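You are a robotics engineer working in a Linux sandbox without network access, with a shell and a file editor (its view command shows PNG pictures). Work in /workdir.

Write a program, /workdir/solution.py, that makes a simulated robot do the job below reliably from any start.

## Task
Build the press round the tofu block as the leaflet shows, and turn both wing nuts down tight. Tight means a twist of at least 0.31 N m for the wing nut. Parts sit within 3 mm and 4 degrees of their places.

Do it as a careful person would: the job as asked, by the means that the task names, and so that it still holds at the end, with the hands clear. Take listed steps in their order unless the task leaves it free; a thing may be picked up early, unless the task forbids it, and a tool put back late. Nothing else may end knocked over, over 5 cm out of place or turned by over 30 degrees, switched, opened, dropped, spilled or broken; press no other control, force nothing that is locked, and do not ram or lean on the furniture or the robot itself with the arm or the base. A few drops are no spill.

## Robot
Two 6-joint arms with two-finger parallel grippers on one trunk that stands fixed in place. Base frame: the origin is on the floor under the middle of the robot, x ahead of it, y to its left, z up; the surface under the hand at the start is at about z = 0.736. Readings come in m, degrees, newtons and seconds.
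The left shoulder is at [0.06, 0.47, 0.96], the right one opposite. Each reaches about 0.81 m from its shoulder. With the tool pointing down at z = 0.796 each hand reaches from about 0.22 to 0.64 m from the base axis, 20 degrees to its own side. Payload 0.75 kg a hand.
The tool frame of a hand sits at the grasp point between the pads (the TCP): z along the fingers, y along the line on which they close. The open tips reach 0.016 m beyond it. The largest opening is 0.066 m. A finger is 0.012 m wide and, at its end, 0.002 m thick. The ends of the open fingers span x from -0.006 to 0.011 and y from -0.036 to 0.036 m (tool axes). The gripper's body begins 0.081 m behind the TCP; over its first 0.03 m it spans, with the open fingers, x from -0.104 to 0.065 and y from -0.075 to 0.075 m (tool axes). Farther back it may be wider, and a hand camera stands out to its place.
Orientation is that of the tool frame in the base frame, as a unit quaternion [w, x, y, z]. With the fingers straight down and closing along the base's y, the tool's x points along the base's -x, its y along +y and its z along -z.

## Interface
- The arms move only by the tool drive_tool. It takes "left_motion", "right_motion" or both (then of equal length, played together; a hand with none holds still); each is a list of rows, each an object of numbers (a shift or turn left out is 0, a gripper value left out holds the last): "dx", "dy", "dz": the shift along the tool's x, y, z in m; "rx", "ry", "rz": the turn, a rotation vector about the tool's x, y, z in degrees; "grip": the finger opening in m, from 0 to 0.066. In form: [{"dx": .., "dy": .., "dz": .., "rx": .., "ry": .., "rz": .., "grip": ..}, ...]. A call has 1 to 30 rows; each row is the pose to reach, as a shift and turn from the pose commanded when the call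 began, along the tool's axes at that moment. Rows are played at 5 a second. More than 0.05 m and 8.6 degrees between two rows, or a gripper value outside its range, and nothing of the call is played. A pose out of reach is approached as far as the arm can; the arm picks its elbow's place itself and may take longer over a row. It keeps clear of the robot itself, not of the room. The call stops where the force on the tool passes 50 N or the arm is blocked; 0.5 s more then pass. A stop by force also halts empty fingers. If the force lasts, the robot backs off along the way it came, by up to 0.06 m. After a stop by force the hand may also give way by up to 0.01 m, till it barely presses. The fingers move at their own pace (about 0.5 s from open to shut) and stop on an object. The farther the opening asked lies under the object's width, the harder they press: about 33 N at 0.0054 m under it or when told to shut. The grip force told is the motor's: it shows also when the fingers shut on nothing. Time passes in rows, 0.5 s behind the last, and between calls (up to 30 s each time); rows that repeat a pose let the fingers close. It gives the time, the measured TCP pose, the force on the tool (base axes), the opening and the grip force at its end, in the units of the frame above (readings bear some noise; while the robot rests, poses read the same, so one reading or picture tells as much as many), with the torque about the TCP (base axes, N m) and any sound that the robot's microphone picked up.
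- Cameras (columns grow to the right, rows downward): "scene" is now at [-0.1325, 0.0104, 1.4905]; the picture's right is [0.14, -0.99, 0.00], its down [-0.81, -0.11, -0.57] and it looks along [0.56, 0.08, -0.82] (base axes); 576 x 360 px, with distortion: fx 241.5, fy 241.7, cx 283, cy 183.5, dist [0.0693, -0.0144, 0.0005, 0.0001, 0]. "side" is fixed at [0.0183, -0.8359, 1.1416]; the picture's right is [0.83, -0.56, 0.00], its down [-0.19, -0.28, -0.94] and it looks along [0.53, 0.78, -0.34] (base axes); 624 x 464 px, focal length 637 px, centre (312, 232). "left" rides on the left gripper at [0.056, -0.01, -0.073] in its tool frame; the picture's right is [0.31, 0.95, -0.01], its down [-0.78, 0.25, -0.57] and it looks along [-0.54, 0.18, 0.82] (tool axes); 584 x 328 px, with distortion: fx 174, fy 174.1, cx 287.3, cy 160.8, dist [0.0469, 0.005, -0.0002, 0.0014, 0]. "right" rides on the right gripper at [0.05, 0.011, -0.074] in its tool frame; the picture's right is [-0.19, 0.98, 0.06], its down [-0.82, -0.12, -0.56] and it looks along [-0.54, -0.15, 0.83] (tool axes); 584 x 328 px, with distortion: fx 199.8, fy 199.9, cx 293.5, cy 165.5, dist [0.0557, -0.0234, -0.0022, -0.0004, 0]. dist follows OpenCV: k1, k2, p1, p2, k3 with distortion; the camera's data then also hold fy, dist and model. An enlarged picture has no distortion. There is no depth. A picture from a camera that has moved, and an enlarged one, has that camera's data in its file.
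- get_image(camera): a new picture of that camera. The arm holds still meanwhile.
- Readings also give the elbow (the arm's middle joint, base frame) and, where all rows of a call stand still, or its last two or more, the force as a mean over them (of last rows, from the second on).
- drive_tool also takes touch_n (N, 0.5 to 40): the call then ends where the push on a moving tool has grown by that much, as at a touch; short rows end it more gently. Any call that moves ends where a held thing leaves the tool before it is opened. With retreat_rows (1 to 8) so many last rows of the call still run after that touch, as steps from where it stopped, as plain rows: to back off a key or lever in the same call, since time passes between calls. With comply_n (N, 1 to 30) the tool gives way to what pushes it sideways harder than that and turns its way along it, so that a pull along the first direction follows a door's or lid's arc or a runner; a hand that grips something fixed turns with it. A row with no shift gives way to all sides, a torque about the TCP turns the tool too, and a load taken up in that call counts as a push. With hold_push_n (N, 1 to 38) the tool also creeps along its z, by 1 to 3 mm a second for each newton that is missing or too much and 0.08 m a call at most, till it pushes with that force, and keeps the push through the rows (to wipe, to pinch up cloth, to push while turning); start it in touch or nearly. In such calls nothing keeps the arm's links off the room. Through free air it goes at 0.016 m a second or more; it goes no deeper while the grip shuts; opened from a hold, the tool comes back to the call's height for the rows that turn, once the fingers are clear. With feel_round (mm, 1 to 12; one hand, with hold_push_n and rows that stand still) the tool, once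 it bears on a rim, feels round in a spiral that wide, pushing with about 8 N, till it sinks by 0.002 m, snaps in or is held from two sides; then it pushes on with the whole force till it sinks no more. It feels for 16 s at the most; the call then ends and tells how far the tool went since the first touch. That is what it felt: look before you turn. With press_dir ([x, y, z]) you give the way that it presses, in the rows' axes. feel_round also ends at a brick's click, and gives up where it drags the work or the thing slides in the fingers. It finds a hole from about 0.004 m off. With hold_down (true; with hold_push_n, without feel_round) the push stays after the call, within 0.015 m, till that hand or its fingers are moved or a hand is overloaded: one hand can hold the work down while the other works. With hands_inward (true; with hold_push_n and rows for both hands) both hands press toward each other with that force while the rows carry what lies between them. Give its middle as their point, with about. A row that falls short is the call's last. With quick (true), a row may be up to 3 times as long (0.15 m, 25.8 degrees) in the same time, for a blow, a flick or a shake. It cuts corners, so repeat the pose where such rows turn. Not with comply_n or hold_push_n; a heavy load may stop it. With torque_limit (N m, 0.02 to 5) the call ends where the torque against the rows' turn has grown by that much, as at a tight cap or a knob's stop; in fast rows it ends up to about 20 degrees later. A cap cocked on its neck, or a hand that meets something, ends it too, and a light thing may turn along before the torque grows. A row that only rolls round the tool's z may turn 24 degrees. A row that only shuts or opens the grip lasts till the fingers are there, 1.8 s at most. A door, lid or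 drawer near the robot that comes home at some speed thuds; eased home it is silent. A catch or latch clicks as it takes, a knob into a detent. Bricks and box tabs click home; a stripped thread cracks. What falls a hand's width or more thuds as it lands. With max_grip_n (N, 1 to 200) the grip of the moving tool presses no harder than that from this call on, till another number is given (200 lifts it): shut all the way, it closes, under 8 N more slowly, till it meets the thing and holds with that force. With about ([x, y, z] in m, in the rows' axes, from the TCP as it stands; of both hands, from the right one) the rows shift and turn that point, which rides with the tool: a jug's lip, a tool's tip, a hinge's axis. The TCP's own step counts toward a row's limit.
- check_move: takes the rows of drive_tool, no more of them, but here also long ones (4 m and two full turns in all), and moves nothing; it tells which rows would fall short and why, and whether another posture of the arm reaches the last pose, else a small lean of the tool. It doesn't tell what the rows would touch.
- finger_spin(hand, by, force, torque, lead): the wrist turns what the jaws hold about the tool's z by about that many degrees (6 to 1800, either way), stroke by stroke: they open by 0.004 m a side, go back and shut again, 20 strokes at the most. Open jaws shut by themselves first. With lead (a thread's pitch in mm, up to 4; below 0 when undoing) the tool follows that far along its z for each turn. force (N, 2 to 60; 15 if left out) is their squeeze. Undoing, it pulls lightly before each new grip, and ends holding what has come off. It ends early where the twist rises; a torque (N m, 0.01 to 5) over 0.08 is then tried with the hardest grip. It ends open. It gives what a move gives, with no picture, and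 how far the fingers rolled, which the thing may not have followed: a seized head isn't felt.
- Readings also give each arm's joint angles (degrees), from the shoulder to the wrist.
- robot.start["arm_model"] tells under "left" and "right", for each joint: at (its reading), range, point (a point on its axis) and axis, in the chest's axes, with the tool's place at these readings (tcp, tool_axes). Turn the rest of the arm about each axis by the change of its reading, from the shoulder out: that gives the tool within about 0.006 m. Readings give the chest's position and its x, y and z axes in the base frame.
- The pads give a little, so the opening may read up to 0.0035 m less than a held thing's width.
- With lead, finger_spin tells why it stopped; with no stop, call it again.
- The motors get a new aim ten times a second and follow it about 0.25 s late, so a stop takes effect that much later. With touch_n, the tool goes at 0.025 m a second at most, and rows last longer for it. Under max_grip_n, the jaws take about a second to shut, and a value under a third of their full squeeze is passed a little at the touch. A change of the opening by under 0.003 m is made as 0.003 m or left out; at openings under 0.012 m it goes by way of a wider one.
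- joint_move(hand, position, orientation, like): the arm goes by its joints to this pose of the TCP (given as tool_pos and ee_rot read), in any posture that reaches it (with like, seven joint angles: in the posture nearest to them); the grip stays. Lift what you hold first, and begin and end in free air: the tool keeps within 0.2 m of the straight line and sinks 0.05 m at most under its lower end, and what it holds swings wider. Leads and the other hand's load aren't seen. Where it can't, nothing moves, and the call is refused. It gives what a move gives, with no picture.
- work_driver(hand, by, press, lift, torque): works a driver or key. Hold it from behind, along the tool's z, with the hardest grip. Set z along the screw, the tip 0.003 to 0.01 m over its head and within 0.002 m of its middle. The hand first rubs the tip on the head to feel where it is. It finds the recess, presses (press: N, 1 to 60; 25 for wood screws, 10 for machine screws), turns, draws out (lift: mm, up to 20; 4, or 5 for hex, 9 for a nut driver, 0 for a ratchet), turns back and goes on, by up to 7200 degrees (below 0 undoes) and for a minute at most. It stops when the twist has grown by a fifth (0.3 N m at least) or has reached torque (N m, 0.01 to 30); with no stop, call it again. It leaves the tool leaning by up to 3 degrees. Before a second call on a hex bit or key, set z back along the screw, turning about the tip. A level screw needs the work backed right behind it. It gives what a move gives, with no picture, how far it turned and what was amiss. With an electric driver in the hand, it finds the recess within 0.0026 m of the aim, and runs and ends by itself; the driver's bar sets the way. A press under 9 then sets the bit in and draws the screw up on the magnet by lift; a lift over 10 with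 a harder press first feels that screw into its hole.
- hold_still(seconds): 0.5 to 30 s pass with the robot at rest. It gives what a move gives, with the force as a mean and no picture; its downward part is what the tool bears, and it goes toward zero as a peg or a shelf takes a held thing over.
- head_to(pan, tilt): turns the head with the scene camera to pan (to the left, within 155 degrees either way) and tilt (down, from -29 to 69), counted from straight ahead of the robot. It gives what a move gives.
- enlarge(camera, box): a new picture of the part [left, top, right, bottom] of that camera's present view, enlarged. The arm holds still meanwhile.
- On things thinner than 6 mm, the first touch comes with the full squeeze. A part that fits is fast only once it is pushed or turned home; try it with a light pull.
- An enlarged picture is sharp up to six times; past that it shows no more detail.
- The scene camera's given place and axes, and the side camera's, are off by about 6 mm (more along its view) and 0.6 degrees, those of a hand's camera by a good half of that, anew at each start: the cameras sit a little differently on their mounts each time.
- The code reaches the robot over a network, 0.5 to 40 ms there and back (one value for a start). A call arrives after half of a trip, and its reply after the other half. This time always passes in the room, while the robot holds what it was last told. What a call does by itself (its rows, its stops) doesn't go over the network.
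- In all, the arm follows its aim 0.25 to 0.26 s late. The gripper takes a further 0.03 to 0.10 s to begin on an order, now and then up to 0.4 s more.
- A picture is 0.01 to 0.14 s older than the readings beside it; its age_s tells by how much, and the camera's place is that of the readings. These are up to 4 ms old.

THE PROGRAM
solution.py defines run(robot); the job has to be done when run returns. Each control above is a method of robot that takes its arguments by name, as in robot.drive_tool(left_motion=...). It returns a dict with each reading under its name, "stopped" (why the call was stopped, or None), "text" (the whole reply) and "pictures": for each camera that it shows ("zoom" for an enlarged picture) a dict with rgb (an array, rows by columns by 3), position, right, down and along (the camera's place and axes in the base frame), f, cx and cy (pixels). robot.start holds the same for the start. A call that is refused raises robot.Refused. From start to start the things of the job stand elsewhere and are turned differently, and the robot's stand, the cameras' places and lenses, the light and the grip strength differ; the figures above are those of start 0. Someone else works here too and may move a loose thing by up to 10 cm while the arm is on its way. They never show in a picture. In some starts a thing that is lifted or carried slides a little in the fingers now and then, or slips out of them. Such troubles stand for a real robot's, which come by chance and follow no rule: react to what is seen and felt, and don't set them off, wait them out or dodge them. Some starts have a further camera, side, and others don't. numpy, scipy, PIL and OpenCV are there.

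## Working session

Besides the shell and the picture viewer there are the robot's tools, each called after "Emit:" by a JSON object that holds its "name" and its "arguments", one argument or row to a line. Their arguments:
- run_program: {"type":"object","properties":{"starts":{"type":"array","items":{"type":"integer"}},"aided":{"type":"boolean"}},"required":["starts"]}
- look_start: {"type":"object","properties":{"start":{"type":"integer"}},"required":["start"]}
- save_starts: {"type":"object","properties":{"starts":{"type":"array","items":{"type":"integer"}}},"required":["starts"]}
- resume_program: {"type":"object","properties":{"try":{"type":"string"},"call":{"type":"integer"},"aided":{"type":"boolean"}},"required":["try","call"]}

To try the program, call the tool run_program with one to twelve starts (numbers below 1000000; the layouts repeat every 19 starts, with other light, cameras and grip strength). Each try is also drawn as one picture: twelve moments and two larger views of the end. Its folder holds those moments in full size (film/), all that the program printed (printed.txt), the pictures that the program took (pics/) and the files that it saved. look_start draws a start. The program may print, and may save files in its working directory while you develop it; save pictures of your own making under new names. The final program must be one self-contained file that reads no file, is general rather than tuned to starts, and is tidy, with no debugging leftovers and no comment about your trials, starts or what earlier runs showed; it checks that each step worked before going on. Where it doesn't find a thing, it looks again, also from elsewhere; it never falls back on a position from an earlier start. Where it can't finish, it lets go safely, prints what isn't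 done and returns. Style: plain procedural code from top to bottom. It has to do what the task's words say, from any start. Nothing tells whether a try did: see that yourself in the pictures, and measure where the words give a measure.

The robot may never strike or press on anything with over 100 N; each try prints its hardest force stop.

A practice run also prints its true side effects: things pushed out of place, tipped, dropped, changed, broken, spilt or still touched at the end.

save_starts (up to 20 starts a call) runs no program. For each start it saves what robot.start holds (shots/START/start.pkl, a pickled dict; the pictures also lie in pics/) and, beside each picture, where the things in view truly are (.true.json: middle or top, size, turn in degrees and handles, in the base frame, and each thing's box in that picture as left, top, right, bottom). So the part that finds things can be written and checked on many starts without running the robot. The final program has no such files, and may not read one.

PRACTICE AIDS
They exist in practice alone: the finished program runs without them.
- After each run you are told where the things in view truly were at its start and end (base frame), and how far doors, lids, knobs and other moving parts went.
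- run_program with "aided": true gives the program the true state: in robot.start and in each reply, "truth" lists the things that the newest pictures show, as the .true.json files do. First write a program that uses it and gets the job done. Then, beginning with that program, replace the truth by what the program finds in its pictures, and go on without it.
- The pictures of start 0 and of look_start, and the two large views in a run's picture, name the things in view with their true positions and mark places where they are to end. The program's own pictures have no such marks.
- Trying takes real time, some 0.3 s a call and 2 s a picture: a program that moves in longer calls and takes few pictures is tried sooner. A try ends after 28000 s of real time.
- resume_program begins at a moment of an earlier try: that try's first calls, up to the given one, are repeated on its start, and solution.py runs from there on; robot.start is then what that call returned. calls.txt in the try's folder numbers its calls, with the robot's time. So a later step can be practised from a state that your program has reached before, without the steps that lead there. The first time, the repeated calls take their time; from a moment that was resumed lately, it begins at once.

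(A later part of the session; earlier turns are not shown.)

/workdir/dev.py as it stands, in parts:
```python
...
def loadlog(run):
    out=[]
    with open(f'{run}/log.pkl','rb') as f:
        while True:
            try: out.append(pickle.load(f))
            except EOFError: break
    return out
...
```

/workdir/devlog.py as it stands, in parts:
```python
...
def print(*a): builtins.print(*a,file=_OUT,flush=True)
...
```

```bash
cd /workdir && cat src/i_steps.py src/j_base.py src/k_build.py; cat build.py devlog.py ed.py m.py; cat /tmp/s.py
```

```text
# ---------------------------------------------------------------- taking a part and setting it down

def grip_force(part):
    return 5 if part["kind"] == "tofu" else 200


def look_at_load(cell, arm):
    """Sees how the load sits in the fingers now."""
    part = arm["held"]
    if part["kind"] == "tofu":
        part["shape"] = finished(tofu_shape(np.clip(arm["opening"] / cell["size"], 40, 50)), cell["size"])
    for factor in (1, 3):
        tool = hand_pose(arm)
        part["pose"] = tool @ arm["hold"]
        spread = factor * np.r_[2 * MM, 1 * MM, 2 * MM, 3 * DEG, 5 * DEG, 2 * DEG]
        if look(cell, arm, part, spread, tool[:3, :3], carry_points(tool, Z * 0.012)):
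            arm["hold"] = inverse(hand_pose(arm)) @ part["pose"]
            return
    raise Failed(f"the {part['kind']} is not seen in the fingers")


def look_at_lying(cell, arm, part, far, angle):
    """Sees where a part lies. Its turn doesn't show if it is round, and is then left as it was."""
    before = part["pose"]
    if not look(cell, arm, part, [far, far, 0, 0, 0, angle]):
        raise Failed(f"the {part['kind']} is not where it was")
    if part["kind"] == "collar":
        part["pose"] = shift(part["pose"][:3, 3] - before[:3, 3]) @ before


def take_hold(cell, arm, part, grip, force):
    park(cell, arm)
    arm["grip"] = grip["opening"]
    travel(cell, arm, joints_for(arm, shift(Z * HOVER) @ part["pose"] @ grip["pose"]))
    look_at_lying(cell, arm, part, 3 * MM, 3 * DEG)
    goal, tips = part["pose"] @ grip["pose"], [Z * TIP * MM]
    for height in (0.024, 0.008, 0):
        step_to(cell, arm, shift(Z * height) @ goal, tips, height > 0)
    miss = difference(hand_pose(arm), goal)
    if length(miss[:3]) > 4 * MM:
        raise Failed(f"the fingers did not get round the {part['kind']}")
    set_grip(cell, arm, 0, force)
    print('   pick miss', miss / U6, 'opening', arm["opening"] / MM, 'of', grip["width"] / MM)
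    if arm["opening"] < 0.8 * grip["width"] - 4 * MM:
        raise Failed(f"the fingers missed the {part['kind']}")
    arm.update(held=part, hold=inverse(hand_pose(arm)) @ part["pose"])


def pick_up(cell, arm, part, grip):
    take_hold(cell, arm, part, grip, grip_force(part))
    arm["hold"] = inverse(grip["settled"]) @ grip["pose"] @ arm["hold"]
    move_straight(cell, arm, shift(Z * HOVER) @ hand_pose(arm), 8 * MM)
    forget_error(arm, LOCAL, 3)
    look_at_load(cell, arm)


def let_go(cell, arm, opening, hover=HOVER):
    part, arm["held"] = arm["held"], None
    pose = hand_pose(arm)
    part.update(pose=pose @ arm["hold"], shape=cell["shapes"].get(part["kind"], part["shape"]))
    set_grip(cell, arm, opening)
    move_straight(cell, arm, shift(Z * hover) @ pose, 5 * MM)
    forget_error(arm, LOCAL, 3)


def stage(cell, plan):
    """Slides or carries a part to another spot on the table."""
    arm, part, grip, spot = plan["arm"], plan["part"], plan["grip"], plan["track"][-1]
    if plan["slide"]:
        take_hold(cell, arm, part, grip, min(grip_force(part), 20))
        riders = [(other, inverse(part["pose"]) @ other["pose"]) for other in plan["group"]]
        follow(cell, [(arm, joints_for(arm, shift(Z * MM) @ plan["track"] @ grip["pose"]))], 6 * MM, False)
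    else:
        pick_up(cell, arm, part, grip)
        riders = [(part, np.eye(4))]
        goal = spot @ grip["pose"]
        goal = shift(Z * max(0, TABLE - lowest(part["shape"], goal @ arm["hold"]))) @ goal
        travel(cell, arm, joints_for(arm, shift(Z * HOVER) @ goal))
        for height in (0.01, 0):
            step_to(cell, arm, shift(Z * height) @ goal, [Z * TIP * MM], height > 0)
    let_go(cell, arm, grip["opening"])
    moved = difference(spot, part["pose"]) * [1, 1, 0, 0, 0, 1]
    for other, offset in riders:
        other["pose"] = twist(moved, spot[:3, 3]) @ spot @ offset
    for other, _ in riders:
        look_at_lying(cell, arm, other, 8 * MM, 8 * DEG)


# ---------------------------------------------------------------- bringing the base within reach

def rod_grip(cell, arm, poses):
    """The best grip low on the nearer rod for taking the base through these poses, and its cost."""
    base = cell["base"]
    end = np.sign(base["pose"][:3, 0] @ Y * arm["shoulder"][1])
    grips = pinch_poses(np.r_[end * ROD_X, 0, 45] * cell["size"],
                        *combinations(range(0, 360, 10), (25, 35, 45, 52), [0], (0, 180))) @ shift(Z * 8 * MM)
    costs = sum(hand_costs(arm, pose @ grips, 0.036, obstacles(cell, base) + [dict(base, pose=pose)], 0.012)
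                for pose in poses)
    return grips[costs.argmin()], costs.min()


def base_track(cell, goal):
    return np.array([between(cell["base"]["pose"], goal, share) for share in np.linspace(0, 1, 9)])


def best_stand(cell):
    """Where both arms reach over the base best, with the fewest parts in the way there."""
    base, options = cell["base"], []
    yaw = np.sign(yaw_of(base["pose"])) * 90 * DEG
    for y in np.arange(-0.07, 0.011, 0.005):
        track = base_track(cell, level_pose(cell["front"] + (0.126, y, 0), yaw))
        blockers = [part for part in cell["parts"][1:] if gaps(base["shape"], track[1:], [part]).min() < 8 * MM]
        options.append((len(blockers) + 30 * abs(y + 0.035), track, blockers))
    return min(options, key=lambda option: option[0])[1:]


def pull_base(cell):
    base = cell["base"]
    track, blockers = best_stand(cell)
    print('blockers', [b['kind'] for b in blockers], track[-1][:3, 3])
    grips = []
    for arm in cell["arms"]:
        grip, cost = rod_grip(cell, arm, track[::2])
        if not np.isfinite(cost):
            raise Failed("the rods can't be reached")
        grips.append(grip)
        arm["grip"] = 0.036
        travel(cell, arm, joints_for(arm, shift(Z * HOVER) @ base["pose"] @ grip))
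        if not look(cell, arm, base, [3 * MM, 3 * MM, 0, 0, 0, 2 * DEG]):
            raise Failed("the base is not where it was")
        move_straight(cell, arm, base["pose"] @ grip, 8 * MM)
        set_grip(cell, arm, 0, 15)
    follow(cell, [(arm, joints_for(arm, track[1:] @ grip)) for arm, grip in zip(cell["arms"], grips)], 6 * MM, False)
    for arm, grip in zip(cell["arms"], grips):
        print(difference(hand_pose(arm), track[-1] @ grip) / U6)
    base["pose"] = shift(np.mean([difference(track[-1] @ grip, hand_pose(arm))[:3] * [1, 1, 0]
                                  for arm, grip in zip(cell["arms"], grips)], 0)) @ track[-1]
    for arm in cell["arms"]:
        set_grip(cell, arm, 0.036)
        move_straight(cell, arm, shift(Z * HOVER) @ hand_pose(arm), 8 * MM)
    if not look(cell, cell["arms"][1], base, [6 * MM, 6 * MM, 0, 0, 0, 3 * DEG]):
        raise Failed("the base did not follow")


# ---------------------------------------------------------------- building the press

# In the leaflet's order: a part's places on the base (x, y, z in mm, and its turn), how far above them it starts to
# engage, and the boards that it has to line up with.
STEPS = {"tofu": ([(0, 0, BED, 0)], 0, ()),
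         "narrow side": ([(0, y, DECK, 0) for y in (-SIDE_Y, SIDE_Y)], 0, ()),
         "wide end": ([(x, 0, DECK, 90) for x in (-END_X, END_X)], 20, ("narrow side",)),
         "wide side": ([(0, y, DECK + 20, 0) for y in (-SIDE_Y, SIDE_Y)], 20, ("wide end",)),
         "narrow end": ([(x, 0, DECK + 40, 90) for x in (-END_X, END_X)], 20, ("wide side",)),
         "plate": ([(0, 0, BED + TOFU, 0)], 18, ("wide side", "narrow end")),
         "bar": ([(0, 0, BED + TOFU + PLATE, 0)], 40, ()),
         "collar": ([(x, 0, BED + TOFU + PLATE + BAR, 0) for x in (-ROD_X, ROD_X)], 22, ()),
         "nut": ([(x, 0, BED + TOFU + PLATE + BAR + COLLAR, 0) for x in (-ROD_X, ROD_X)], 12, ())}


def free_places(cell, kind):
    return [place for place in STEPS[kind][0] if all(part["place"] != place for part in cell["built"])]


def place_pose(cell, place):
    return cell["base"]["pose"] @ level_pose(np.array(place[:3]) * cell["size"], place[3] * DEG)


def offset_from(pose, seat):
    """The shift and turn from the seat to the pose, taking a part turned end for end as the same."""
    return difference(seat @ turn(Z * np.pi * (pose[:3, 0] @ seat[:3, 0] < 0)), pose)


def seat_pose(cell, kind, place):
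    """The place as it is now: it follows the boards that are there."""
    seat = place_pose(cell, place)
    posts = carry_points(cell["base"]["pose"], np.array(box_corners((-END_X, -SIDE_Y, 0), (END_X, SIDE_Y, 0))[::2])
                         * cell["size"]) * [1, 1, 0] + Z * seat[2, 3]
    rates, moves = [], []
    for board in (part for part in cell["built"] if part["kind"] in STEPS[kind][2]):
        own = place_pose(cell, board["place"])
        motion = twist(offset_from(board["pose"], own), own[:3, 3])
        for post in posts:
            on_board, on_seat = (abs(carry_points(inverse(pose), post)[1]) < 5 * MM for pose in (own, seat))
            if on_board and (on_seat or kind == "plate"):
                rates.append(np.c_[X, Y, np.cross(Z, post - seat[:3, 3])][:2])
                moves.append((carry_points(motion, post) - post)[:2])
    if rates:
        x, y, yaw = np.linalg.lstsq(np.concatenate(rates), np.concatenate(moves))[0]
        seat = twist(np.r_[x, y, 0, 0, 0, yaw], seat[:3, 3]) @ seat
    return seat


def release_poses(cell, kind):
    """Poses at which a part may be let go, counted from its seat, with their costs."""
    yaws = range(0, 360, {"collar": 90, "nut": 30}.get(kind, 180))
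    ways = [(np.eye(4), 0)]
    if kind == "narrow side":
        ways += [(turn(X * lean * DEG, -np.sign(lean) * Y * BOARD / 2 * cell["size"]), (lean / 22) ** 4)
                 for lean in both_signs((15, 19, 23))]
    if kind == "wide end":
        ways += [(shift(Z * height * MM), height / 8) for height in (3, 6)]
    return [(turn(Z * yaw * DEG) @ pose, cost) for yaw in yaws for pose, cost in ways]


def aims_for(cell, kind):
    hover = max(STEPS[kind][1] * cell["size"] + 0.012, HOVER)
    return [dict(place=place, release=release, pose=seat_pose(cell, kind, place) @ release, hover=hover, cost=cost)
            for place in free_places(cell, kind) for release, cost in release_poses(cell, kind)]


def part_ends(part):
    return np.array([-X, X]) * 0.8 * part["shape"]["corners"][:, 0].max()


def wiggle(cell, arm, ends, radius, swing):
    """Moves the load's ends round a small circle by the wrist alone, while the arm keeps up its light push."""
    rates = np.array([carry_points(true_pose(arm, arm["joints"] + 1e-5 * way), ends)[:, :2].ravel() for way in np.eye(7, 6)[3:]])
    circle = np.r_[ring_ways(8), [X, 0 * X]][:, :2] * radius
    changes = np.c_[circle, circle * swing] @ np.linalg.pinv((rates[:3] - rates[3]) / 1e-5, 0.05)
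    play(cell, [(arm, arm["command"] + np.c_[0 * changes, changes])])


def level_miss(arm, goal, points):
    return np.linalg.norm((carry_points(goal, points) - carry_points(hand_pose(arm), points))[:, :2], axis=1).max()


def line_up(cell, arm, goal, points, tolerance, learn):
    for _ in range(6):
        step_to(cell, arm, goal, points, learn)
        print('      line', difference(goal, hand_pose(arm)) / U6, '%.1f' % (level_miss(arm, goal, points) / MM))
        if level_miss(arm, goal, points) < tolerance:
            return


def lower_into(cell, arm, goal):
    """Lowers the load gently from just over where it engages. Tells whether it got down."""
    ends = carry_points(arm["hold"], part_ends(arm["held"]))
    wanted = height = hand_pose(arm)[2, 3] - goal[2, 3]
    wiggles = [(radius * MM, swing) for radius in (1.0, 1.8, 2.8) for swing in (1, -1)]
    while height > 0.7 * MM and (wanted > -3 * MM or height > 2.5 * MM):
        if height - wanted < 5 * MM:
            wanted = max(wanted - 3.5 * MM, height - 7 * MM)
            step_to(cell, arm, shift(Z * wanted) @ goal, ends, False)
        elif wiggles:
            wiggle(cell, arm, ends, *wiggles.pop(0))
        else:
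            return False
        height = hand_pose(arm)[2, 3] - goal[2, 3]
        print('      lower %.1f' % (wanted / MM), len(wiggles), difference(goal, hand_pose(arm)) / U6)
    return True


def put_in(cell, arm, grip):
    part = arm["held"]
    kind = part["kind"]
    entry, aims = STEPS[kind][1] * cell["size"], aims_for(cell, kind)
    costs = place_costs(cell, arm, part, aims, dict(settled=inverse(arm["hold"])[None], width=grip["width"]))[:, 0]
    if not np.isfinite(costs.min()):
        raise Failed(f"the {kind} sits badly in the fingers")
    aim = aims[costs.argmin()]
    print('   aim', aim['place'], difference(np.eye(4), aim['release']) / U6, costs.min())
    travel(cell, arm, joints_for(arm, shift(Z * aim["hover"]) @ aim["pose"] @ inverse(arm["hold"])))
    for attempt in range(4):
        for height in (entry + 9 * MM, entry + 3 * MM):
            look_at_load(cell, arm)
            pose = seat_pose(cell, kind, aim["place"]) @ aim["release"]
            goal = pose @ inverse(arm["hold"])
            ends = carry_points(arm["hold"], part_ends(part))
            line_up(cell, arm, shift(Z * height) @ goal, ends, 1.2 * MM, True)
        if lower_into(cell, arm, goal):
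            if level_miss(arm, goal, ends) > 0.8 * MM:
                line_up(cell, arm, goal, ends, 0.8 * MM, False)
            look_at_load(cell, arm)
            print('   down', difference(pose, part["pose"]) / U6)
            misses = carry_points(part["pose"], part_ends(part)) - carry_points(pose, part_ends(part))
            if abs(misses).max() < 2.5 * MM:
                break
    let_go(cell, arm, grip["width"] + 4 * MM, aim["hover"] + 0.015)
    part["pose"] = part["pose"] @ inverse(aim["release"])
    if not look(cell, arm, part, np.r_[[2 * MM] * 3, 4 * DEG, 2 * DEG, 2 * DEG], part["pose"][:3, :3]):
        raise Failed(f"the {kind} is not in its place")
    print('   PLACED', kind, offset_from(part["pose"], place_pose(cell, aim["place"])) / U6)
    part["place"] = aim["place"]
    cell["built"].append(part)


def build_in(cell, kind):
    for _ in range(4):
        aims = aims_for(cell, kind)
        plan = min((plan_transfer(cell, part, aims) for part in parts_of(cell, kind) if not among(part, cell["built"])),
                   key=lambda plan: plan["cost"])
        if not np.isfinite(plan["cost"]):
            raise Failed(f"no hand can take the {kind} where it is")
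        print('PLAN', plan['part']['kind'], '%.1f' % plan['cost'], plan['arm']['side'], gd(plan['grip']), (plan['slide'], difference(plan['part']['pose'], plan['track'][-1]) / U6) if 'track' in plan else '')
        if "track" in plan:
            stage(cell, plan)
        else:
            pick_up(cell, plan["arm"], plan["part"], plan["grip"])
            put_in(cell, plan["arm"], plan["grip"])
            return


# build.py [script.py|-] [run_dir call]  -> dev solution.py
import sys,glob,pickle,zlib,base64,json
from dev import loadpic
s=''.join(open(f).read() for f in sorted(glob.glob('/workdir/src/*.py')))+open('/workdir/devlog.py').read()
if len(sys.argv)>2:
    run=sys.argv[2]; cell=pickle.load(open('%s/cell%03d.pkl'%(run,int(sys.argv[3])),'rb')); st=run.split('start')[1].split('_')[0].strip('/')
    first=sorted(glob.glob(f'/workdir/runs/*_start{st}/pics/000_left.png'))[0]
    pics={c:loadpic(first.replace('left',c)) for c in('left','right','scene')}
    for p in pics.values(): p['rgb']=p['rgb'].shape
    s+='CALL=%d\n'%int(sys.argv[3])
    s+='STATE=%r\n'%base64.b64encode(zlib.compress(pickle.dumps((cell,pics))))
if sys.argv[1]!='-': s+=open(sys.argv[1]).read()
open('/workdir/solution.py','w').write(s); compile(s,'s','exec')
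import pickle, time
np.set_printoptions(suppress=True, linewidth=200, precision=1)
U6=np.r_[[MM]*3,[DEG]*3]
class Log:
    def __init__(s, robot):
        s.robot=robot; s.start=robot.start; s.Refused=robot.Refused; s.n=globals().get('CALL',0); s.last=None
        s.f=open('log.pkl','wb'); s.rec('start',{},robot.start)
    def rec(s,name,kw,r):
        r=dict(r); r['n']=s.n; r['pictures']={k:{a:b for a,b in v.items() if a!='rgb'} for k,v in r.get('pictures',{}).items()}
        pickle.dump((name,kw,r),s.f); s.f.flush()
    def __getattr__(s,name):
        if name.startswith('__'): raise AttributeError(name)
        def f(**kw):
            s.n+=1
            r=getattr(s.robot,name)(**kw); s.rec(name,kw,r)
            if 'time' in r: s.last=r
            if r.get('stopped'): print('  [%d] STOP'%s.n,name,r['stopped'])
            snd=[k+': '+str(v) for k,v in r.items() if 'sound' in k.lower() or 'heard' in k.lower() or 'out of reach' in k]
            if snd: print('  [%d]'%s.n,snd)
            return r
        return f
import zlib, base64, builtins
_OUT=open('out.txt','w')
def print(*a): builtins.print(*a,file=_OUT,flush=True)
def say(*a): print(*a); builtins.print(*a)
_fit_hand=fit_hand; ROB=[None]; _make_view=make_view
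def make_view(picture,grey,pose):
    v=_make_view(picture,grey,pose); v['grey']=grey; return v
def _overlay(view,bodies,others):
    im=cv2.resize(view['rgb'],None,fx=2,fy=2,interpolation=cv2.INTER_CUBIC)
    s=visible_samples(view,list(bodies),list(others)+view.get('hiding',[]),5)
    for p,c in zip(s['pixel'],s['crease']):
        q=((p+0.5)*2-0.5).round().astype(int)
        im[max(q[1],0):q[1]+2,max(q[0],0):q[0]+2]=(0,255,255) if c else (255,0,255)
    return im
def fit_hand(arm,own,other,bodies,freedoms,others=()):
    P=true_pose(arm,own[0]['joints']); r=_fit_hand(arm,own,other,bodies,freedoms,others)
    if freedoms:
        n=ROB[0].n; t=freedoms[-1]['members'][0]
        for i,v in enumerate(own+other): cv2.imwrite('look%03d_%d.jpg'%(n,i),_overlay(v,bodies,others)[...,::-1])
        print('  [%d] look'%n,t['kind'],'m %.2f/%d'%(t['match'],t['seen']),'views',*['%.2f'%v['match'] for v in own+other],'hand',(difference(P,r[0])/U6).round(1),'moved',(freedoms[-1]['basis']@freedoms[-1]['amount']/U6).round(1))
    return r
def save(cell):
    c={k:v for k,v in cell.items() if k not in('robot','shapes')}; sh=[p.pop('shape') for p in cell['parts']]
    c['sizes']=[s['size'] for s in sh]
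    open('cell%03d.pkl'%cell['robot'].n,'wb').write(pickle.dumps(c)); print('  checkpoint',cell['robot'].n)
    for p,s in zip(cell['parts'],sh): p['shape']=s
def reshape(cell):
    cell['shapes']=part_shapes(cell['size'])
    for p,s in zip(cell['parts'],cell['sizes']): p['shape']=finished(dish_shape(),s) if p['kind']=='dish' else cell['shapes'][p['kind']]
def begin(robot):
    robot=ROB[0]=Log(robot)
    if 'STATE' in globals():
        cell,pics=pickle.loads(zlib.decompress(base64.b64decode(STATE))); cell['robot']=robot; reshape(cell)
        robot.start=dict(robot.start,pictures={k:dict(v,rgb=np.zeros(v['rgb'],np.uint8)) for k,v in pics.items()})
        return cell
    cell=survey(robot); save(cell); return cell
def gd(g):
    P=g['pose']; z=P[:3,2]; return 'at %s tilt %.0f lean %.0f w%.0f o%.0f'%((carry_points(P,[.0027,0,.016])/MM).round(),np.arctan2(z[0],-z[2])/DEG,np.arcsin(z[1])/DEG,g['width']/MM,g['opening']/MM)
def sub(f,a,b,n=1):
    import glob
    f=glob.glob('/workdir/src/'+f+'*')[0] if len(f)==1 else f
    s=open(f).read(); assert a in s,(f,a); assert n==0 or s.count(a)==1,(f,a,s.count(a)); open(f,'w').write(s.replace(a,b))
def func(f,name,new):
    import glob,re
    f=glob.glob('/workdir/src/'+f+'*')[0] if len(f)==1 else f
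    s=open(f).read(); m=re.search(r'^def %s\(.*?\n(?=\n\n|\n?\Z)'%name,s,re.S|re.M); assert m,(f,name)
    open(f,'w').write(s[:m.start()]+new.strip('\n')+'\n'+s[m.end():] if new else s[:m.start()]+s[m.end()+2:])
# m.py run cols scale names...
import sys,glob,cv2,numpy as np
run=glob.glob('/workdir/runs/%03d_*'%int(sys.argv[1]) if sys.argv[1].isdigit() else '/workdir/runs/'+sys.argv[1])[0]; cols=int(sys.argv[2]); W=int(sys.argv[3])
fs=[f for n in sys.argv[4:] for f in sorted(glob.glob(run+'/'+n))]; ims=[cv2.imread(f) for f in fs]
ims=[cv2.resize(i,(W,W*i.shape[0]//i.shape[1]),interpolation=cv2.INTER_AREA if i.shape[1]>W else cv2.INTER_CUBIC) for i in ims]; h=max(i.shape[0] for i in ims)
M=np.zeros((h*((len(ims)+cols-1)//cols),W*cols,3),np.uint8)
for k,i in enumerate(ims):
    cv2.putText(i,fs[k].split('/')[-1][:-4],(3,12),0,.4,(0,255,255)); M[(k//cols)*h:(k//cols)*h+i.shape[0],(k%cols)*W:(k%cols+1)*W]=i
cv2.imwrite('/tmp/m.png',M)
def run(robot):
    cell=begin(robot)
    if 'STATE' not in globals(): pull_base(cell); park(cell); save(cell)
    for kind in list(STEPS)[:8]:
        while free_places(cell,kind):
            t0=time.time(); build_in(cell,kind); print('   took %.0f'%(time.time()-t0)); save(cell)
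    park(cell)
```

```bash
cd /workdir && head -130 runs/016_start0/out.txt | cut -c1-200
```

```text
  checkpoint 31
blockers [] [ 0.4 -0.   0.7]
  [35] look base m 0.97/355 views 0.92 0.97 hand [-0.1  0.1 -0.2  0.   0.1  0. ] moved [-0.  -0.1  0.   0.   0.  -0. ]
  [40] look base m 0.97/275 views 0.94 0.97 hand [ 0.7  0.1  0.2 -0.  -0.1 -0. ] moved [0.  0.1 0.  0.  0.  0. ]
[-0.2  1.9  2.1 -0.2 -0.4 -0.1]
[-3.1 -0.6  0.9 -0.2 -0.1  0.2]
  [49] look base m 0.95/262 views 0.93 0.99 hand [ 0.  -0.2 -0.1 -0.  -0.  -0. ] moved [ 0.9 -1.2  0.   0.   0.   1. ]
  checkpoint 52
PLAN dish 8.7 right at [ 0. 36.  7.] tilt 12 lean -22 w3 o13 (np.True_, array([-99.9, -35.8,   0. ,   0. ,   0. , -15. ]))
  [56] look dish m 0.80/100 views 0.78 0.95 hand [ 0.8  0.4  0.3 -0.1 -0.   0.1] moved [ 1.  -0.1  0.   0.   0.  -4.4]
   pick miss [ 0.4  0.3  1.1  0.  -0.1 -0. ] opening 3.3 of 2.79
  [65] look tofu m 0.78/115 views 0.79 0.95 hand [ 0.3  0.7  0.2 -0.2  0.1 -0.1] moved [-0.4  0.7  0.   0.   0.  -1. ]
  [67] look dish m 0.80/98 views 0.80 0.93 hand [ 0.1  0.   0.1 -0.1  0.1  0. ] moved [-0.2 -0.2  0.   0.   0.  -2.1]
PLAN tofu 0.1 right at [ 0.  0. 12.] tilt 12 lean 0 w52 o66 
  [70] look tofu m 0.97/161 views 0.97 0.94 hand [-0.1 -0.3 -0.2 -0.1  0.  -0. ] moved [ 8.7 -0.4  0.   0.   0.  -1.1]
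   pick miss [-0.1  0.2  2.2  0.1 -0.1 -0.1] opening 50.7 of 51.567567829886634
  [78] look tofu m 0.08/194 views 0.33 0.79 hand [ 0.4 -0.5  0.3 -0.   0.1 -0. ] moved [ 0.2  1.6  0.1  2.1 -0.1  0.4]
  [80] look tofu m 0.96/153 views 0.95 0.96 hand [ 0.3 -0.3  0.2 -0.2  0.1 -0.1] moved [ -0.2   1.1 -27.6   1.    1.3  -0. ]
   aim (0, 0, 26, 0) [0. 0. 0. 0. 0. 0.] 0.0
  [83] look tofu m 0.96/149 views 0.97 0.96 hand [ 0.4  0.  -0.4 -0.1 -0.1 -0. ] moved [-0.2  0.  -0.2  0.2 -1.5 -0.1]
      line [-2.7 -2.1 -6.2 -0.7  0.7 -0. ] 4.3
      line [-1.2 -1.4 -3.1 -0.4  0.3  0. ] 2.3
      line [ 0.4  0.5  2.8  0.3 -0.3  0. ] 1.1
  [88] look tofu m 0.96/146 views 0.93 0.97 hand [ 0.   0.1 -0.1 -0.  -0.   0.1] moved [-0.  -0.   0.   0.  -0.2 -0. ]
      line [-0.4  0.1  0.9 -0.  -0.1  0.1] 0.4
      lower 0.4 6 [-0.3  0.4 -0.1 -0.1 -0.1  0.1]
  [92] look tofu m 0.97/148 views 0.93 0.98 hand [-0. -0.  0.  0. -0. -0.] moved [-0.  -0.1  0.   0.2 -0.2  0. ]
   down [-0.1  0.3 -0.1  0.1 -0.3  0.1]
  [96] look tofu m 1.00/150 views 0.96 0.99 hand [ 0.5 -0.3 -0.3  0.1  0.   0. ] moved [ 0.4 -0.4 -0.3 -0.2 -0.9  0.1]
   PLACED tofu [ 0.6 -0.1 -0.4 -0.1 -1.2  0.2]
   took 51
  checkpoint 96
PLAN narrow side 1.4 left at [ 0.  0. 11.] tilt 0 lean 0 w12 o38 
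  [100] look narrow side m 0.98/171 views 0.99 0.97 hand [ 0.4  0.2  0.1  0.1 -0.   0. ] moved [-0.1 -0.   0.   0.   0.   0.1]
   pick miss [-0.7 -1.  -0.1 -0.5 -0.4 -0.1] opening 11.1 of 12.376216279172791
  [107] look narrow side m 0.97/174 views 0.97 0.97 hand [ 0.1 -0.3 -0.   0.1 -0.1 -0. ] moved [-0.1 -0.1  0.2  0.3  1.  -0. ]
   aim (0, 35, 22, 0) [  0.    0.5   2.4   0.   35.9 176.4] 1.1945948022676045
  [111] look narrow side m 0.82/110 views 0.83 0.97 hand [-0.  -0.2  0.1  0.  -0.   0. ] moved [ 0.5  0.  -1.3 -0.1  0.1  0.2]
      line [-1.  -0.5  0.5 -0.1  0.2 -0.1] 1.3
      line [ 0.   3.2 -2.3  0.6 -0.2  0.4] 3.6
      line [ 0.2  1.4 -2.6  0.2 -0.3  0. ] 1.6
      line [ 0.4  0.6 -0.1 -0.1 -0.3  0. ] 0.8
  [117] look narrow side m 0.72/79 views 0.77 0.99 hand [ 0.1  0.1 -0.4  0.   0.   0. ] moved [-0.1  0.  -0.2 -0.1 -2.5  0.1]
      line [ 0.8 -0.9  2.8 -0.4 -0.4  0.1] 1.5
      line [ 1.  -2.5  2.2 -0.7 -0.3  0. ] 3.1
      line [-0.5 -0.   0.1  0.1  0.2 -0.1] 0.7
      lower -0.4 6 [ 0.4 -1.3  0.4  0.   0.2 -0. ]
      line [ 0.4 -1.5  0.  -0.1  0.2 -0.1] 1.6
      line [-0.2 -0.9  0.1 -0.   0.4 -0.1] 1.0
      line [-0.1 -0.9 -0.   0.   0.3 -0.1] 1.0
      line [ 0.1 -0.5  0.2  0.1  0.3 -0. ] 0.5
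  [127] look narrow side m 0.87/96 views 0.73 0.97 hand [-0.2  0.  -0.1  0.  -0.   0. ] moved [ 0.2  0.  -0.1 -0.3  2.6 -0.2]
   down [-0.6 -0.5 -0.3 -0.2  2.8 -0.2]
  [131] look narrow side m 0.91/145 views 0.78 0.93 hand [-0.2 -0.2 -0.3  0.2  0.1  0.1] moved [-5.8  0.5  1.2  0.4 -3.  -0.1]
   PLACED narrow side [-5.8 -0.   0.8  0.3 -0.2 -0.4]
   took 50
  checkpoint 131
PLAN narrow side 2.5 left at [41.  0. 11.] tilt -24 lean 0 w12 o38 
  [134] look narrow side m 0.98/205 views 0.92 0.99 hand [-0.1  0.2 -0.2  0.1  0.  -0. ] moved [-0.1 -0.   0.   0.   0.   0. ]
   pick miss [-0.   0.4  0.7  0.2  0.6  0.2] opening 11.1 of 12.376216279172791
  [141] look narrow side m 0.96/188 views 0.95 0.98 hand [0.1 0.5 0.2 0.1 0.2 0.1] moved [ 0.  -0.5 -0.5 -0.2  0.4 -0.1]
   aim (0, -35, 22, 0) [ 0.  -0.5  2.4 23.   0.   0. ] 1.5789713791434454
  [144] look narrow side m 0.94/201 views 0.81 0.96 hand [ 0.1  0.3  0.7  0.1  0.1 -0. ] moved [-0.   0.2  0.2  0.   0.2 -0.1]
      line [-2.9  1.7 -4.6  0.7  0.8 -0.5] 4.8
      line [ 0.3 -0.1  1.3  0.2 -0.   0.1] 0.6
  [148] look narrow side m 0.96/175 views 0.73 0.95 hand [-0.  0. -0.  0. -0.  0.] moved [-0.  -0.4 -0.5 -0.1  0.3 -0. ]
      line [-0.3 -0.   1.1  0.2  0.2 -0. ] 0.4
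      lower 0.6 6 [-0.2 -0.   0.9  0.2  0.2 -0.1]
      lower -2.9 6 [ 0.7 -0.6  0.2 -0.1 -0.1 -0.3]
      line [ 0.7 -0.6  0.2 -0.1 -0.1 -0.3] 1.1
      line [ 0.7 -0.6  0.2 -0.1 -0.1 -0.3] 1.1
      line [ 0.7 -0.6  0.2 -0.1 -0.1 -0.3] 1.1
      line [ 0.6 -0.5  0.2 -0.1 -0.1 -0.3] 0.9
      line [ 0.9 -0.5  0.2 -0.2 -0.  -0.1] 1.1
      line [ 0.9 -0.5  0.2 -0.3  0.   0. ] 1.2
  [159] look narrow side m 0.86/173 views 0.75 0.95 hand [-0.1  0.1  0.1  0.  -0.  -0. ] moved [ 0.   0.1  0.2  0.1 -0.1  0. ]
   down [ 0.9 -0.4  0.6 -0.2 -0.1  0. ]
  [163] look narrow side m 0.96/166 views 0.83 0.96 hand [ 0.4 -0.3  0.2  0.   0.4 -0.1] moved [ 3.5  1.6 -0.3  0.2  0.8 -0.5]
   PLACED narrow side [ 4.4  1.2  0.4  0.   0.7 -0.5]
   took 38
  checkpoint 163
PLAN wide end 1.1 right at [48.  0. 27.] tilt 0 lean 0 w12 o38 
  [168] look wide end m 0.97/167 views 0.95 0.94 hand [-0.2  0.2 -0.2 -0.1  0.1 -0. ] moved [ 0.1 -0.1  0.   0.   0.  -0. ]
   pick miss [ 1.  -0.2  1.4 -0.  -0.3  0.1] opening 11.4 of 12.376216279172791
  [175] look wide end m 0.95/172 views 0.96 0.95 hand [-0.1  0.3  0.1 -0.1  0.1  0.2] moved [-0.2  0.2 -0.2 -0.2 -0.3  0.4]
   aim (-67, 0, 22, 90) [  0.   0.   0.   0.   0. 180.] 0.04010440716435061
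  [178] look wide end m 0.92/169 views 0.88 0.96 hand [ 0.2  0.3  0.3  0.1  0.1 -0. ] moved [-1.4  0.3  2.  -0.1 -0.4 -0.1]
      line [-0.2 -0.2  1.   0.4 -0.3 -0.2] 0.4
  [181] look wide end m 0.91/168 views 0.90 0.97 hand [-0.1 -0.  -0.   0.   0.1  0. ] moved [-0.  -0.1 -0.1  0.   0.1  0. ]
      line [-0.  -0.8 -1.4  0.2  0.2 -0. ] 0.7
      lower 18.7 6 [-0.7  0.4 17.8  0.   0.1 -0. ]
      lower 15.2 6 [ 0.4  1.5 17.3  0.2 -0.3  0.1]
      lower 11.7 6 [ 0.  -0.  12.4 -0.3 -0.   0. ]
      lower 8.2 6 [ 0.1  0.1 12.3 -0.3 -0.   0. ]
      lower 5.3 6 [ 0.4  0.4 12.2 -0.2 -0.1  0. ]
      lower 5.3 5 [ 0.9  0.7 12.3 -0.1 -0.2  0. ]
      lower 5.3 4 [ 1.   1.7 12.3  0.  -0.2  1.1]
      lower 5.3 3 [ 1.4  2.2 12.3 -0.  -0.5  0.7]
      lower 5.3 2 [ 1.8  2.7 12.4  0.4 -0.4  0.7]
      lower 5.3 1 [ 1.7  2.8 12.3  0.2 -0.6  0.5]
      lower 5.3 0 [ 1.9  2.9 12.3  0.5 -0.5  0.5]
  [195] look wide end m 0.90/153 views 0.94 0.96 hand [ 0.  0. -0. -0.  0.  0.] moved [-0.1 -0.   0.3 -0.3  0.1 -0.3]
      line [-0.9 -0.9 -0.8 -0.1 -0.1 -0.2] 1.2
      line [ 0.5  0.5  0.2  0.2 -0.4 -0.2] 1.2
  [199] look wide end m 0.91/170 views 0.90 0.97 hand [-0. -0.  0.  0.  0. -0.] moved [ 0.4 -0.1 -0.6  0.4 -0.2  0.1]
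      line [-0.  -0.1  0.1  0.4 -0.2 -0.1] 0.3
      lower 20.2 6 [-0.  -0.1 20.2  0.3 -0.2 -0.1]
      lower 16.7 6 [ 0.6  0.5 18.7  0.4 -0.3 -0.1]
      lower 13.2 6 [ 1.2  1.1 16.3  0.5 -0.4 -0.1]
      lower 9.7 6 [ 0.8  0.6 11.8  0.3 -0.2 -0.1]
      lower 6.2 6 [ 1.9  1.4 12.   0.2 -0.2 -0.1]
      lower 6.2 5 [ 1.5  2.9 11.   0.5 -0.   0.3]
      lower 4.0 5 [ 1.8  2.5  9.3  0.4 -0.2  0.2]
      lower 4.0 4 [ 1.4  2.2  7.   0.6 -0.3  0.2]
      lower 0.5 4 [0.3 1.4 5.5 0.3 0.  0.1]
      lower -1.5 4 [ 0.6  1.1  4.4  0.4 -0.  -0. ]
      lower -1.5 3 [ 1.   1.5  4.4  0.1 -0.2  0. ]
      lower -1.5 2 [ 1.   2.   4.4  0.3 -0.1  0.4]
      lower -1.5 1 [ 1.3  2.3  4.5  0.1 -0.4  0. ]
      lower -1.5 0 [ 2.1  2.5  4.3  0.5 -0.2  0.1]
  [216] look wide end m 0.85/144 views 0.92 0.95 hand [-0. -0.  0. -0.  0. -0.] moved [-0.2  0.1 -0.4 -0.1  4.9  0. ]
      line [ 0.9  0.7  1.4  0.  -0.1 -0.1] 1.3
      line [-0.8  0.7  1.5 -0.   0.2  0.4] 1.1
  [220] look wide end m 0.92/158 views 0.89 0.95 hand [ 0. -0.  0.  0.  0. -0.] moved [ 0.3 -0.1 -0.2  0.1 -0.5  0. ]
      line [-0.9 -0.4  0.6 -0.1 -0.1  0.4] 1.4
      line [-0.2 -1.1 -0.3 -0.3 -0.3 -0.2] 1.3
      line [-1.2 -0.8 -0.5 -0.3 -0.1 -0.3] 1.5
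      line [-0.2  0.6  1.   0.3 -0.4  0.1] 0.8
      lower 21.2 6 [ 0.  -0.5 20.8  0.1 -0.2 -0. ]
      lower 17.7 6 [-0.3  0.5 17.5  0.3 -0.  -0.1]
```

View /workdir/start0/pics/000_scene.png

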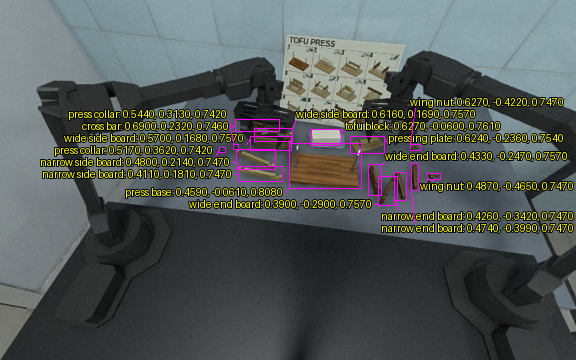

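```bash
cd /workdir && python3 m.py 016_start0 2 760 look127_*.jpg look131_*.jpg look159_*.jpg look163_*.jpg; sed -n 126,132p runs/016_start0/calls.txt | cut -c1-200
```

```text
126 267.3 s get_image
127 267.4 s enlarge
128 269.0 s drive_tool
129 272.6 s drive_tool
130 272.6 s get_image
131 272.7 s enlarge
132 280.6 s drive_tool
```

View /tmp/m.png

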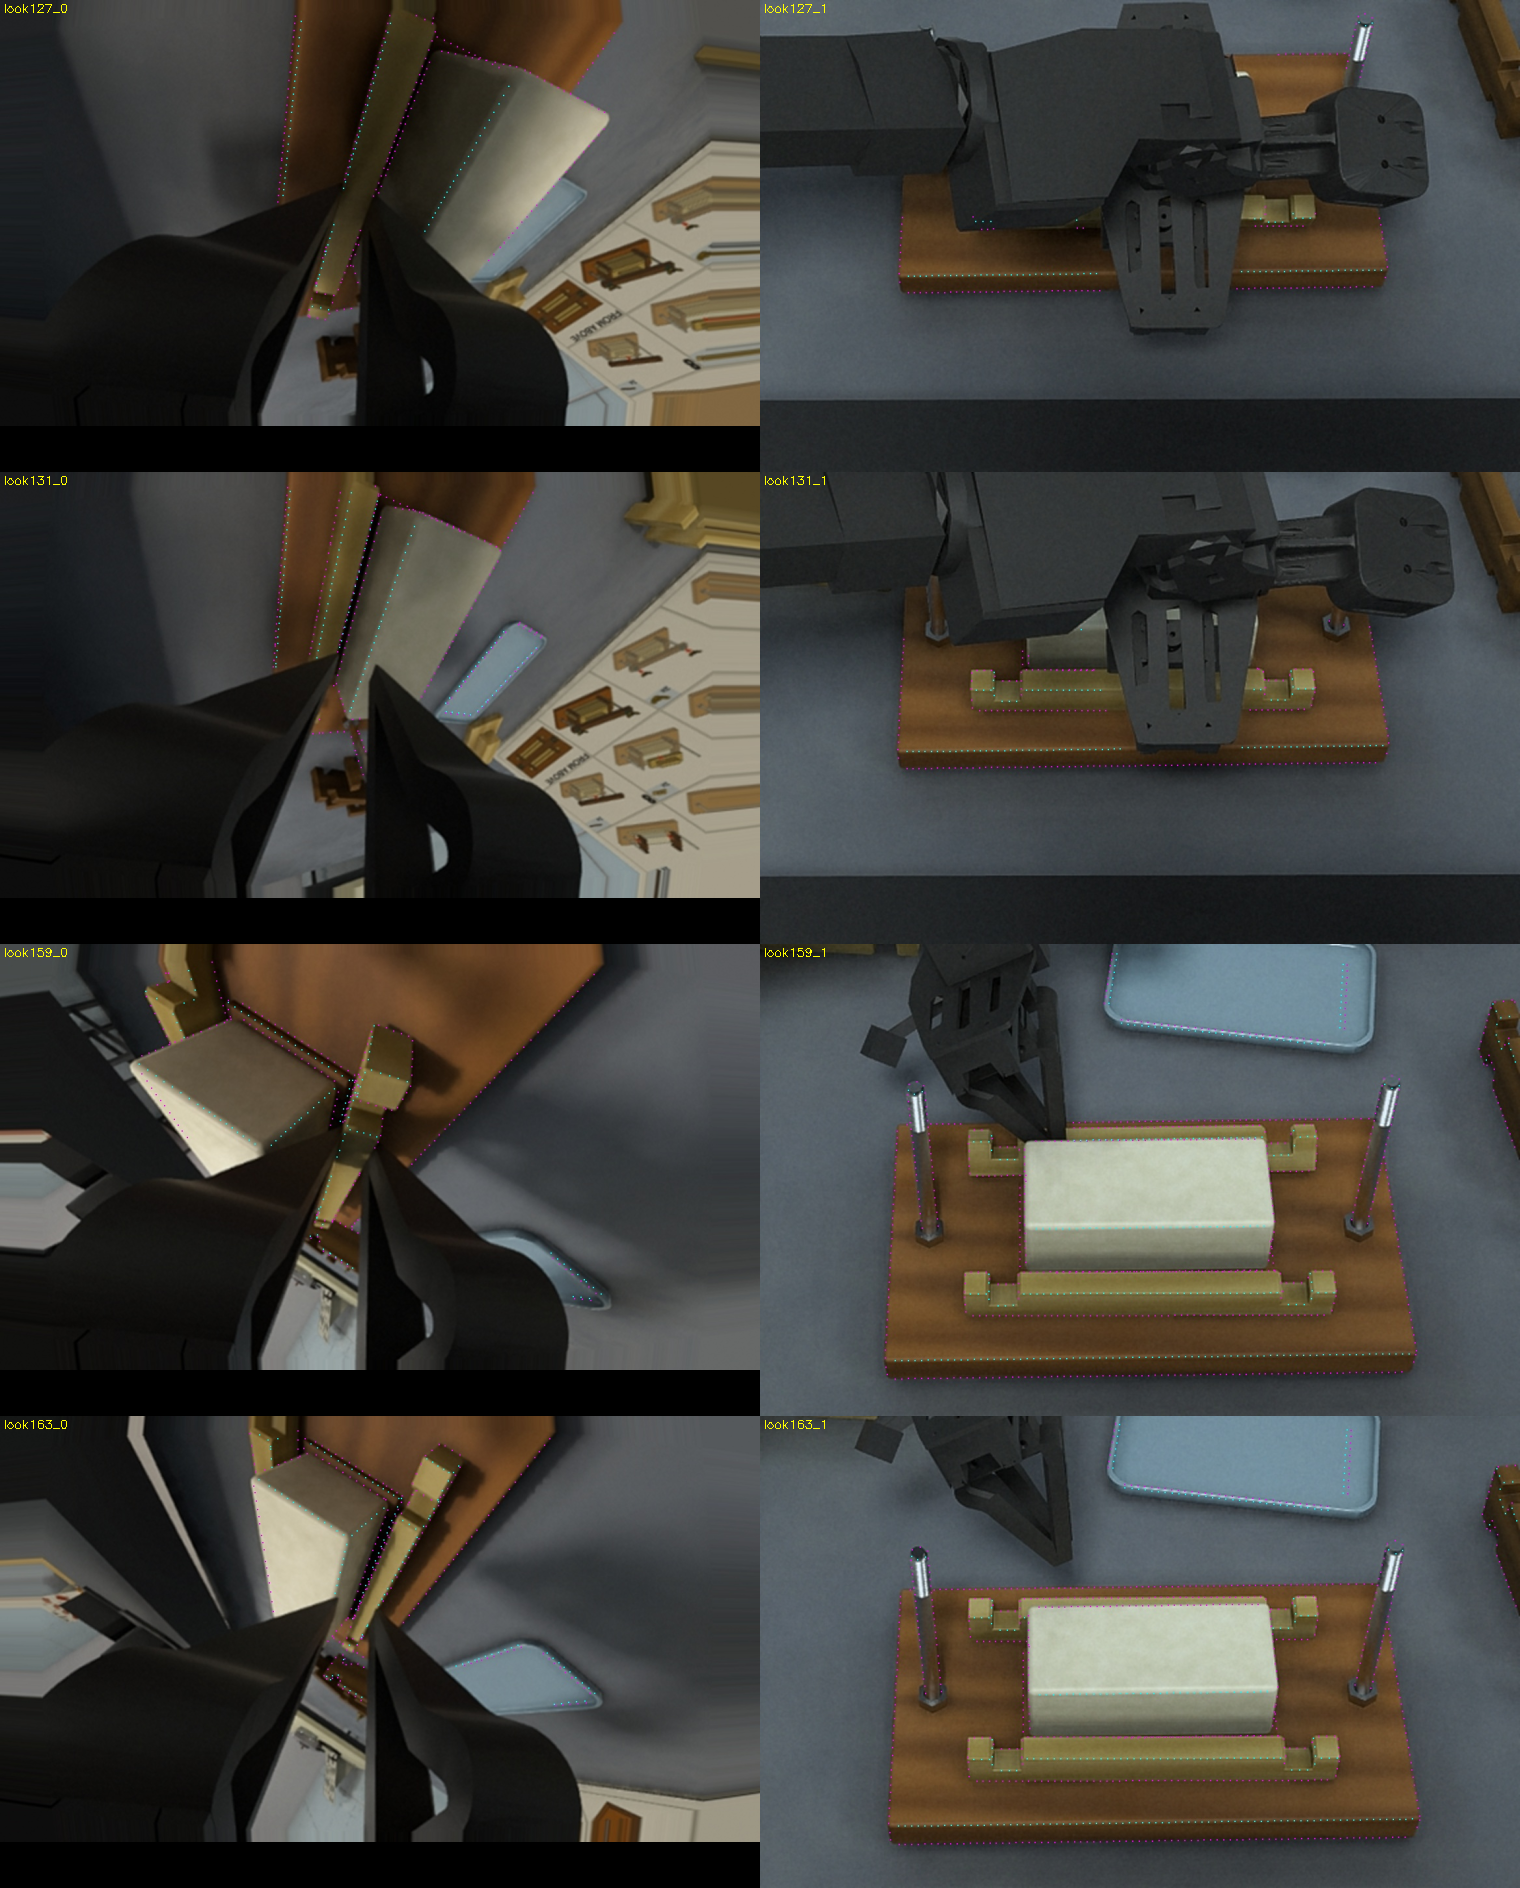

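```bash
cd /workdir && cat dev.py | head -30; cat jl.py; python3 -c "
from dev import *
for run,a,b in (('016_start0',70,96),):
  for n,k,r in loadlog('runs/'+run):
    if a<=r['n']<=b and n=='drive_tool':
        m=k.get('right_motion'); print(r['n'],r['time'],len(m),m[-1]['grip'],k.get('max_grip_n'),r['right_width'],r['right_gripper_force'],r['stopped'])
" | head -40; ls runs | tail -12
```

```text
import pickle, numpy as np, json, glob, os
from PIL import Image
def loadlog(run):
    out=[]
    with open(f'{run}/log.pkl','rb') as f:
        while True:
            try: out.append(pickle.load(f))
            except EOFError: break
    return out
def loadpic(path):
    p=json.load(open(path.replace('.png','.json')))
    p={k:(np.array(v) if isinstance(v,list) else v) for k,v in p.items()}
    p['rgb']=np.array(Image.open(path).convert('RGB')); return p
import cv2
def loadsrc(*names):
    G={}
    exec(compile(''.join(open(f).read() for f in sorted(glob.glob('/workdir/src/*.py')) if not names or os.path.basename(f)[0] in names),'SRC','exec'),G)
    return G
NAME={'press base':'base','tofu block':'tofu','narrow side board':'narrow side','wide side board':'wide side','narrow end board':'narrow end','wide end board':'wide end','pressing plate':'plate','cross bar':'bar','press collar':'collar','wing nut':'nut'}
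def overlay(G,view,bodies,others=(),up=2,crop=None):
    im=cv2.resize(view['rgb'],None,fx=up,fy=up,interpolation=cv2.INTER_CUBIC)
    s=G['visible_samples'](view,list(bodies),list(others)+view.get('hiding',[]),4)
    for p,c in zip(s['pixel'],s['crease']):
        q=((p+0.5)*up-0.5).round().astype(int)
        im[max(q[1],0):q[1]+1+(up>1),max(q[0],0):q[0]+1+(up>1)]=(0,255,255) if c else (255,0,255)
    return im
def montage(ims,cols,path):
    h=max(i.shape[0] for i in ims); w=max(i.shape[1] for i in ims)
    M=np.zeros((h*((len(ims)+cols-1)//cols),w*cols,3),np.uint8)
    for k,i in enumerate(ims): M[(k//cols)*h:(k//cols)*h+i.shape[0],(k%cols)*w:(k%cols)*w+i.shape[1]]=i
# jl.py run side first last : commands vs joints
from sim import *
import glob
run=glob.glob('/workdir/runs/%03d_*'%int(sys.argv[1]) if sys.argv[1].isdigit() else '/workdir/runs/'+sys.argv[1])[0]; side=sys.argv[2]; a,b=int(sys.argv[3]),int(sys.argv[4])
L=loadlog(run)
st=pickle.load(open('shots/0/start.pkl','rb'))
arm=new_arm(L[0][2] if 'arm_model' in L[0][2] and side in L[0][2]['pictures'] else st,side); cmd=None
if len(sys.argv)>5:
    c=pickle.load(open(sys.argv[5],'rb')); arm=[x for x in c['arms'] if x['side']==side][0]; cmd=arm_frames(arm,arm['command'])[-1]
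for n,(name,kw,r) in enumerate(L):
    if name=='joint_move' and kw['hand']==side:
        cmd=shift(kw['position']); cmd[:3,:3]=Rotation.from_quat(np.roll(kw['orientation'],-1)).as_matrix()
    elif name=='drive_tool' and side+'_motion' in kw and cmd is not None:
        w=kw[side+'_motion'][-1]; cmd=cmd@shift([w['dx'],w['dy'],w['dz']])@turn(np.r_[w['rx'],w['ry'],w['rz']]*DEG)
    else: continue
    note_readings(arm,r)
    if a<=n<=b:
        c=solve_joints(arm,cmd); print(n,len(kw.get(side+'_motion',[])),'q',arm['joints']/DEG,'c-q',wrap(c-arm['joints'])/DEG,'F',r[side+'_contact_force'],'w',r[side+'_width'],r[side+'_gripper_force'])
71 176.0 8 0.066 None 0.0654 0.1 None
72 178.4 9 0.066 None 0.0654 0.0 None
73 180.3 7 0.066 None 0.0654 0.1 None
74 182.7 4 0.0 5 0.0507 3.7 None
75 184.0 4 0.0 5 0.0507 3.7 None
76 186.4 9 0.0 None 0.0468 3.3 None
81 190.8 16 0.0 None 0.0468 2.6 None
84 193.8 11 0.0 None 0.0468 2.9 None
85 195.5 6 0.0 None 0.0468 2.6 None
86 197.1 5 0.0 None 0.0468 2.3 None
89 199.3 7 0.0 None 0.0468 2.9 None
90 200.8 5 0.0 None 0.0468 2.6 None
93 203.1 4 0.05556756782988663 200 0.0552 0.0 None
94 206.6 15 0.05556756782988663 None 0.0552 0.2 None
009_start21
009_start24
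009_start4
009_start8
010_start4
011_start4
012_start4
013_start4
014_start4
015_start4
016_start0
016_start4
```

```bash
cd /workdir && cat > solution.py <<'E'
import numpy as np
def run(robot):
    def show(t,r): 
        p=robot.get_image(camera='right'); tr=[x for x in p['truth'] if 'tofu' in str(x.get('name',x))] if isinstance(p['truth'],list) else p['truth']
        print(t,r['time'],r['right_tool_pos'][2],r['right_width'],r['right_gripper_force'],str(tr)[:110])
    for i in range(4): show('shut',robot.drive_tool(right_motion=[dict(grip=0)]*4,max_grip_n=5))
    for i in range(10): show('lift',robot.drive_tool(right_motion=[dict(dz=-0.002),dict(dz=-0.004)]))
    for i in range(1): show('down',robot.drive_tool(right_motion=[dict(dz=0.004*k) for k in range(1,10)]))
    show('open',robot.drive_tool(right_motion=[dict(grip=0.066)]*4))
E
```

```text
(no output)
```

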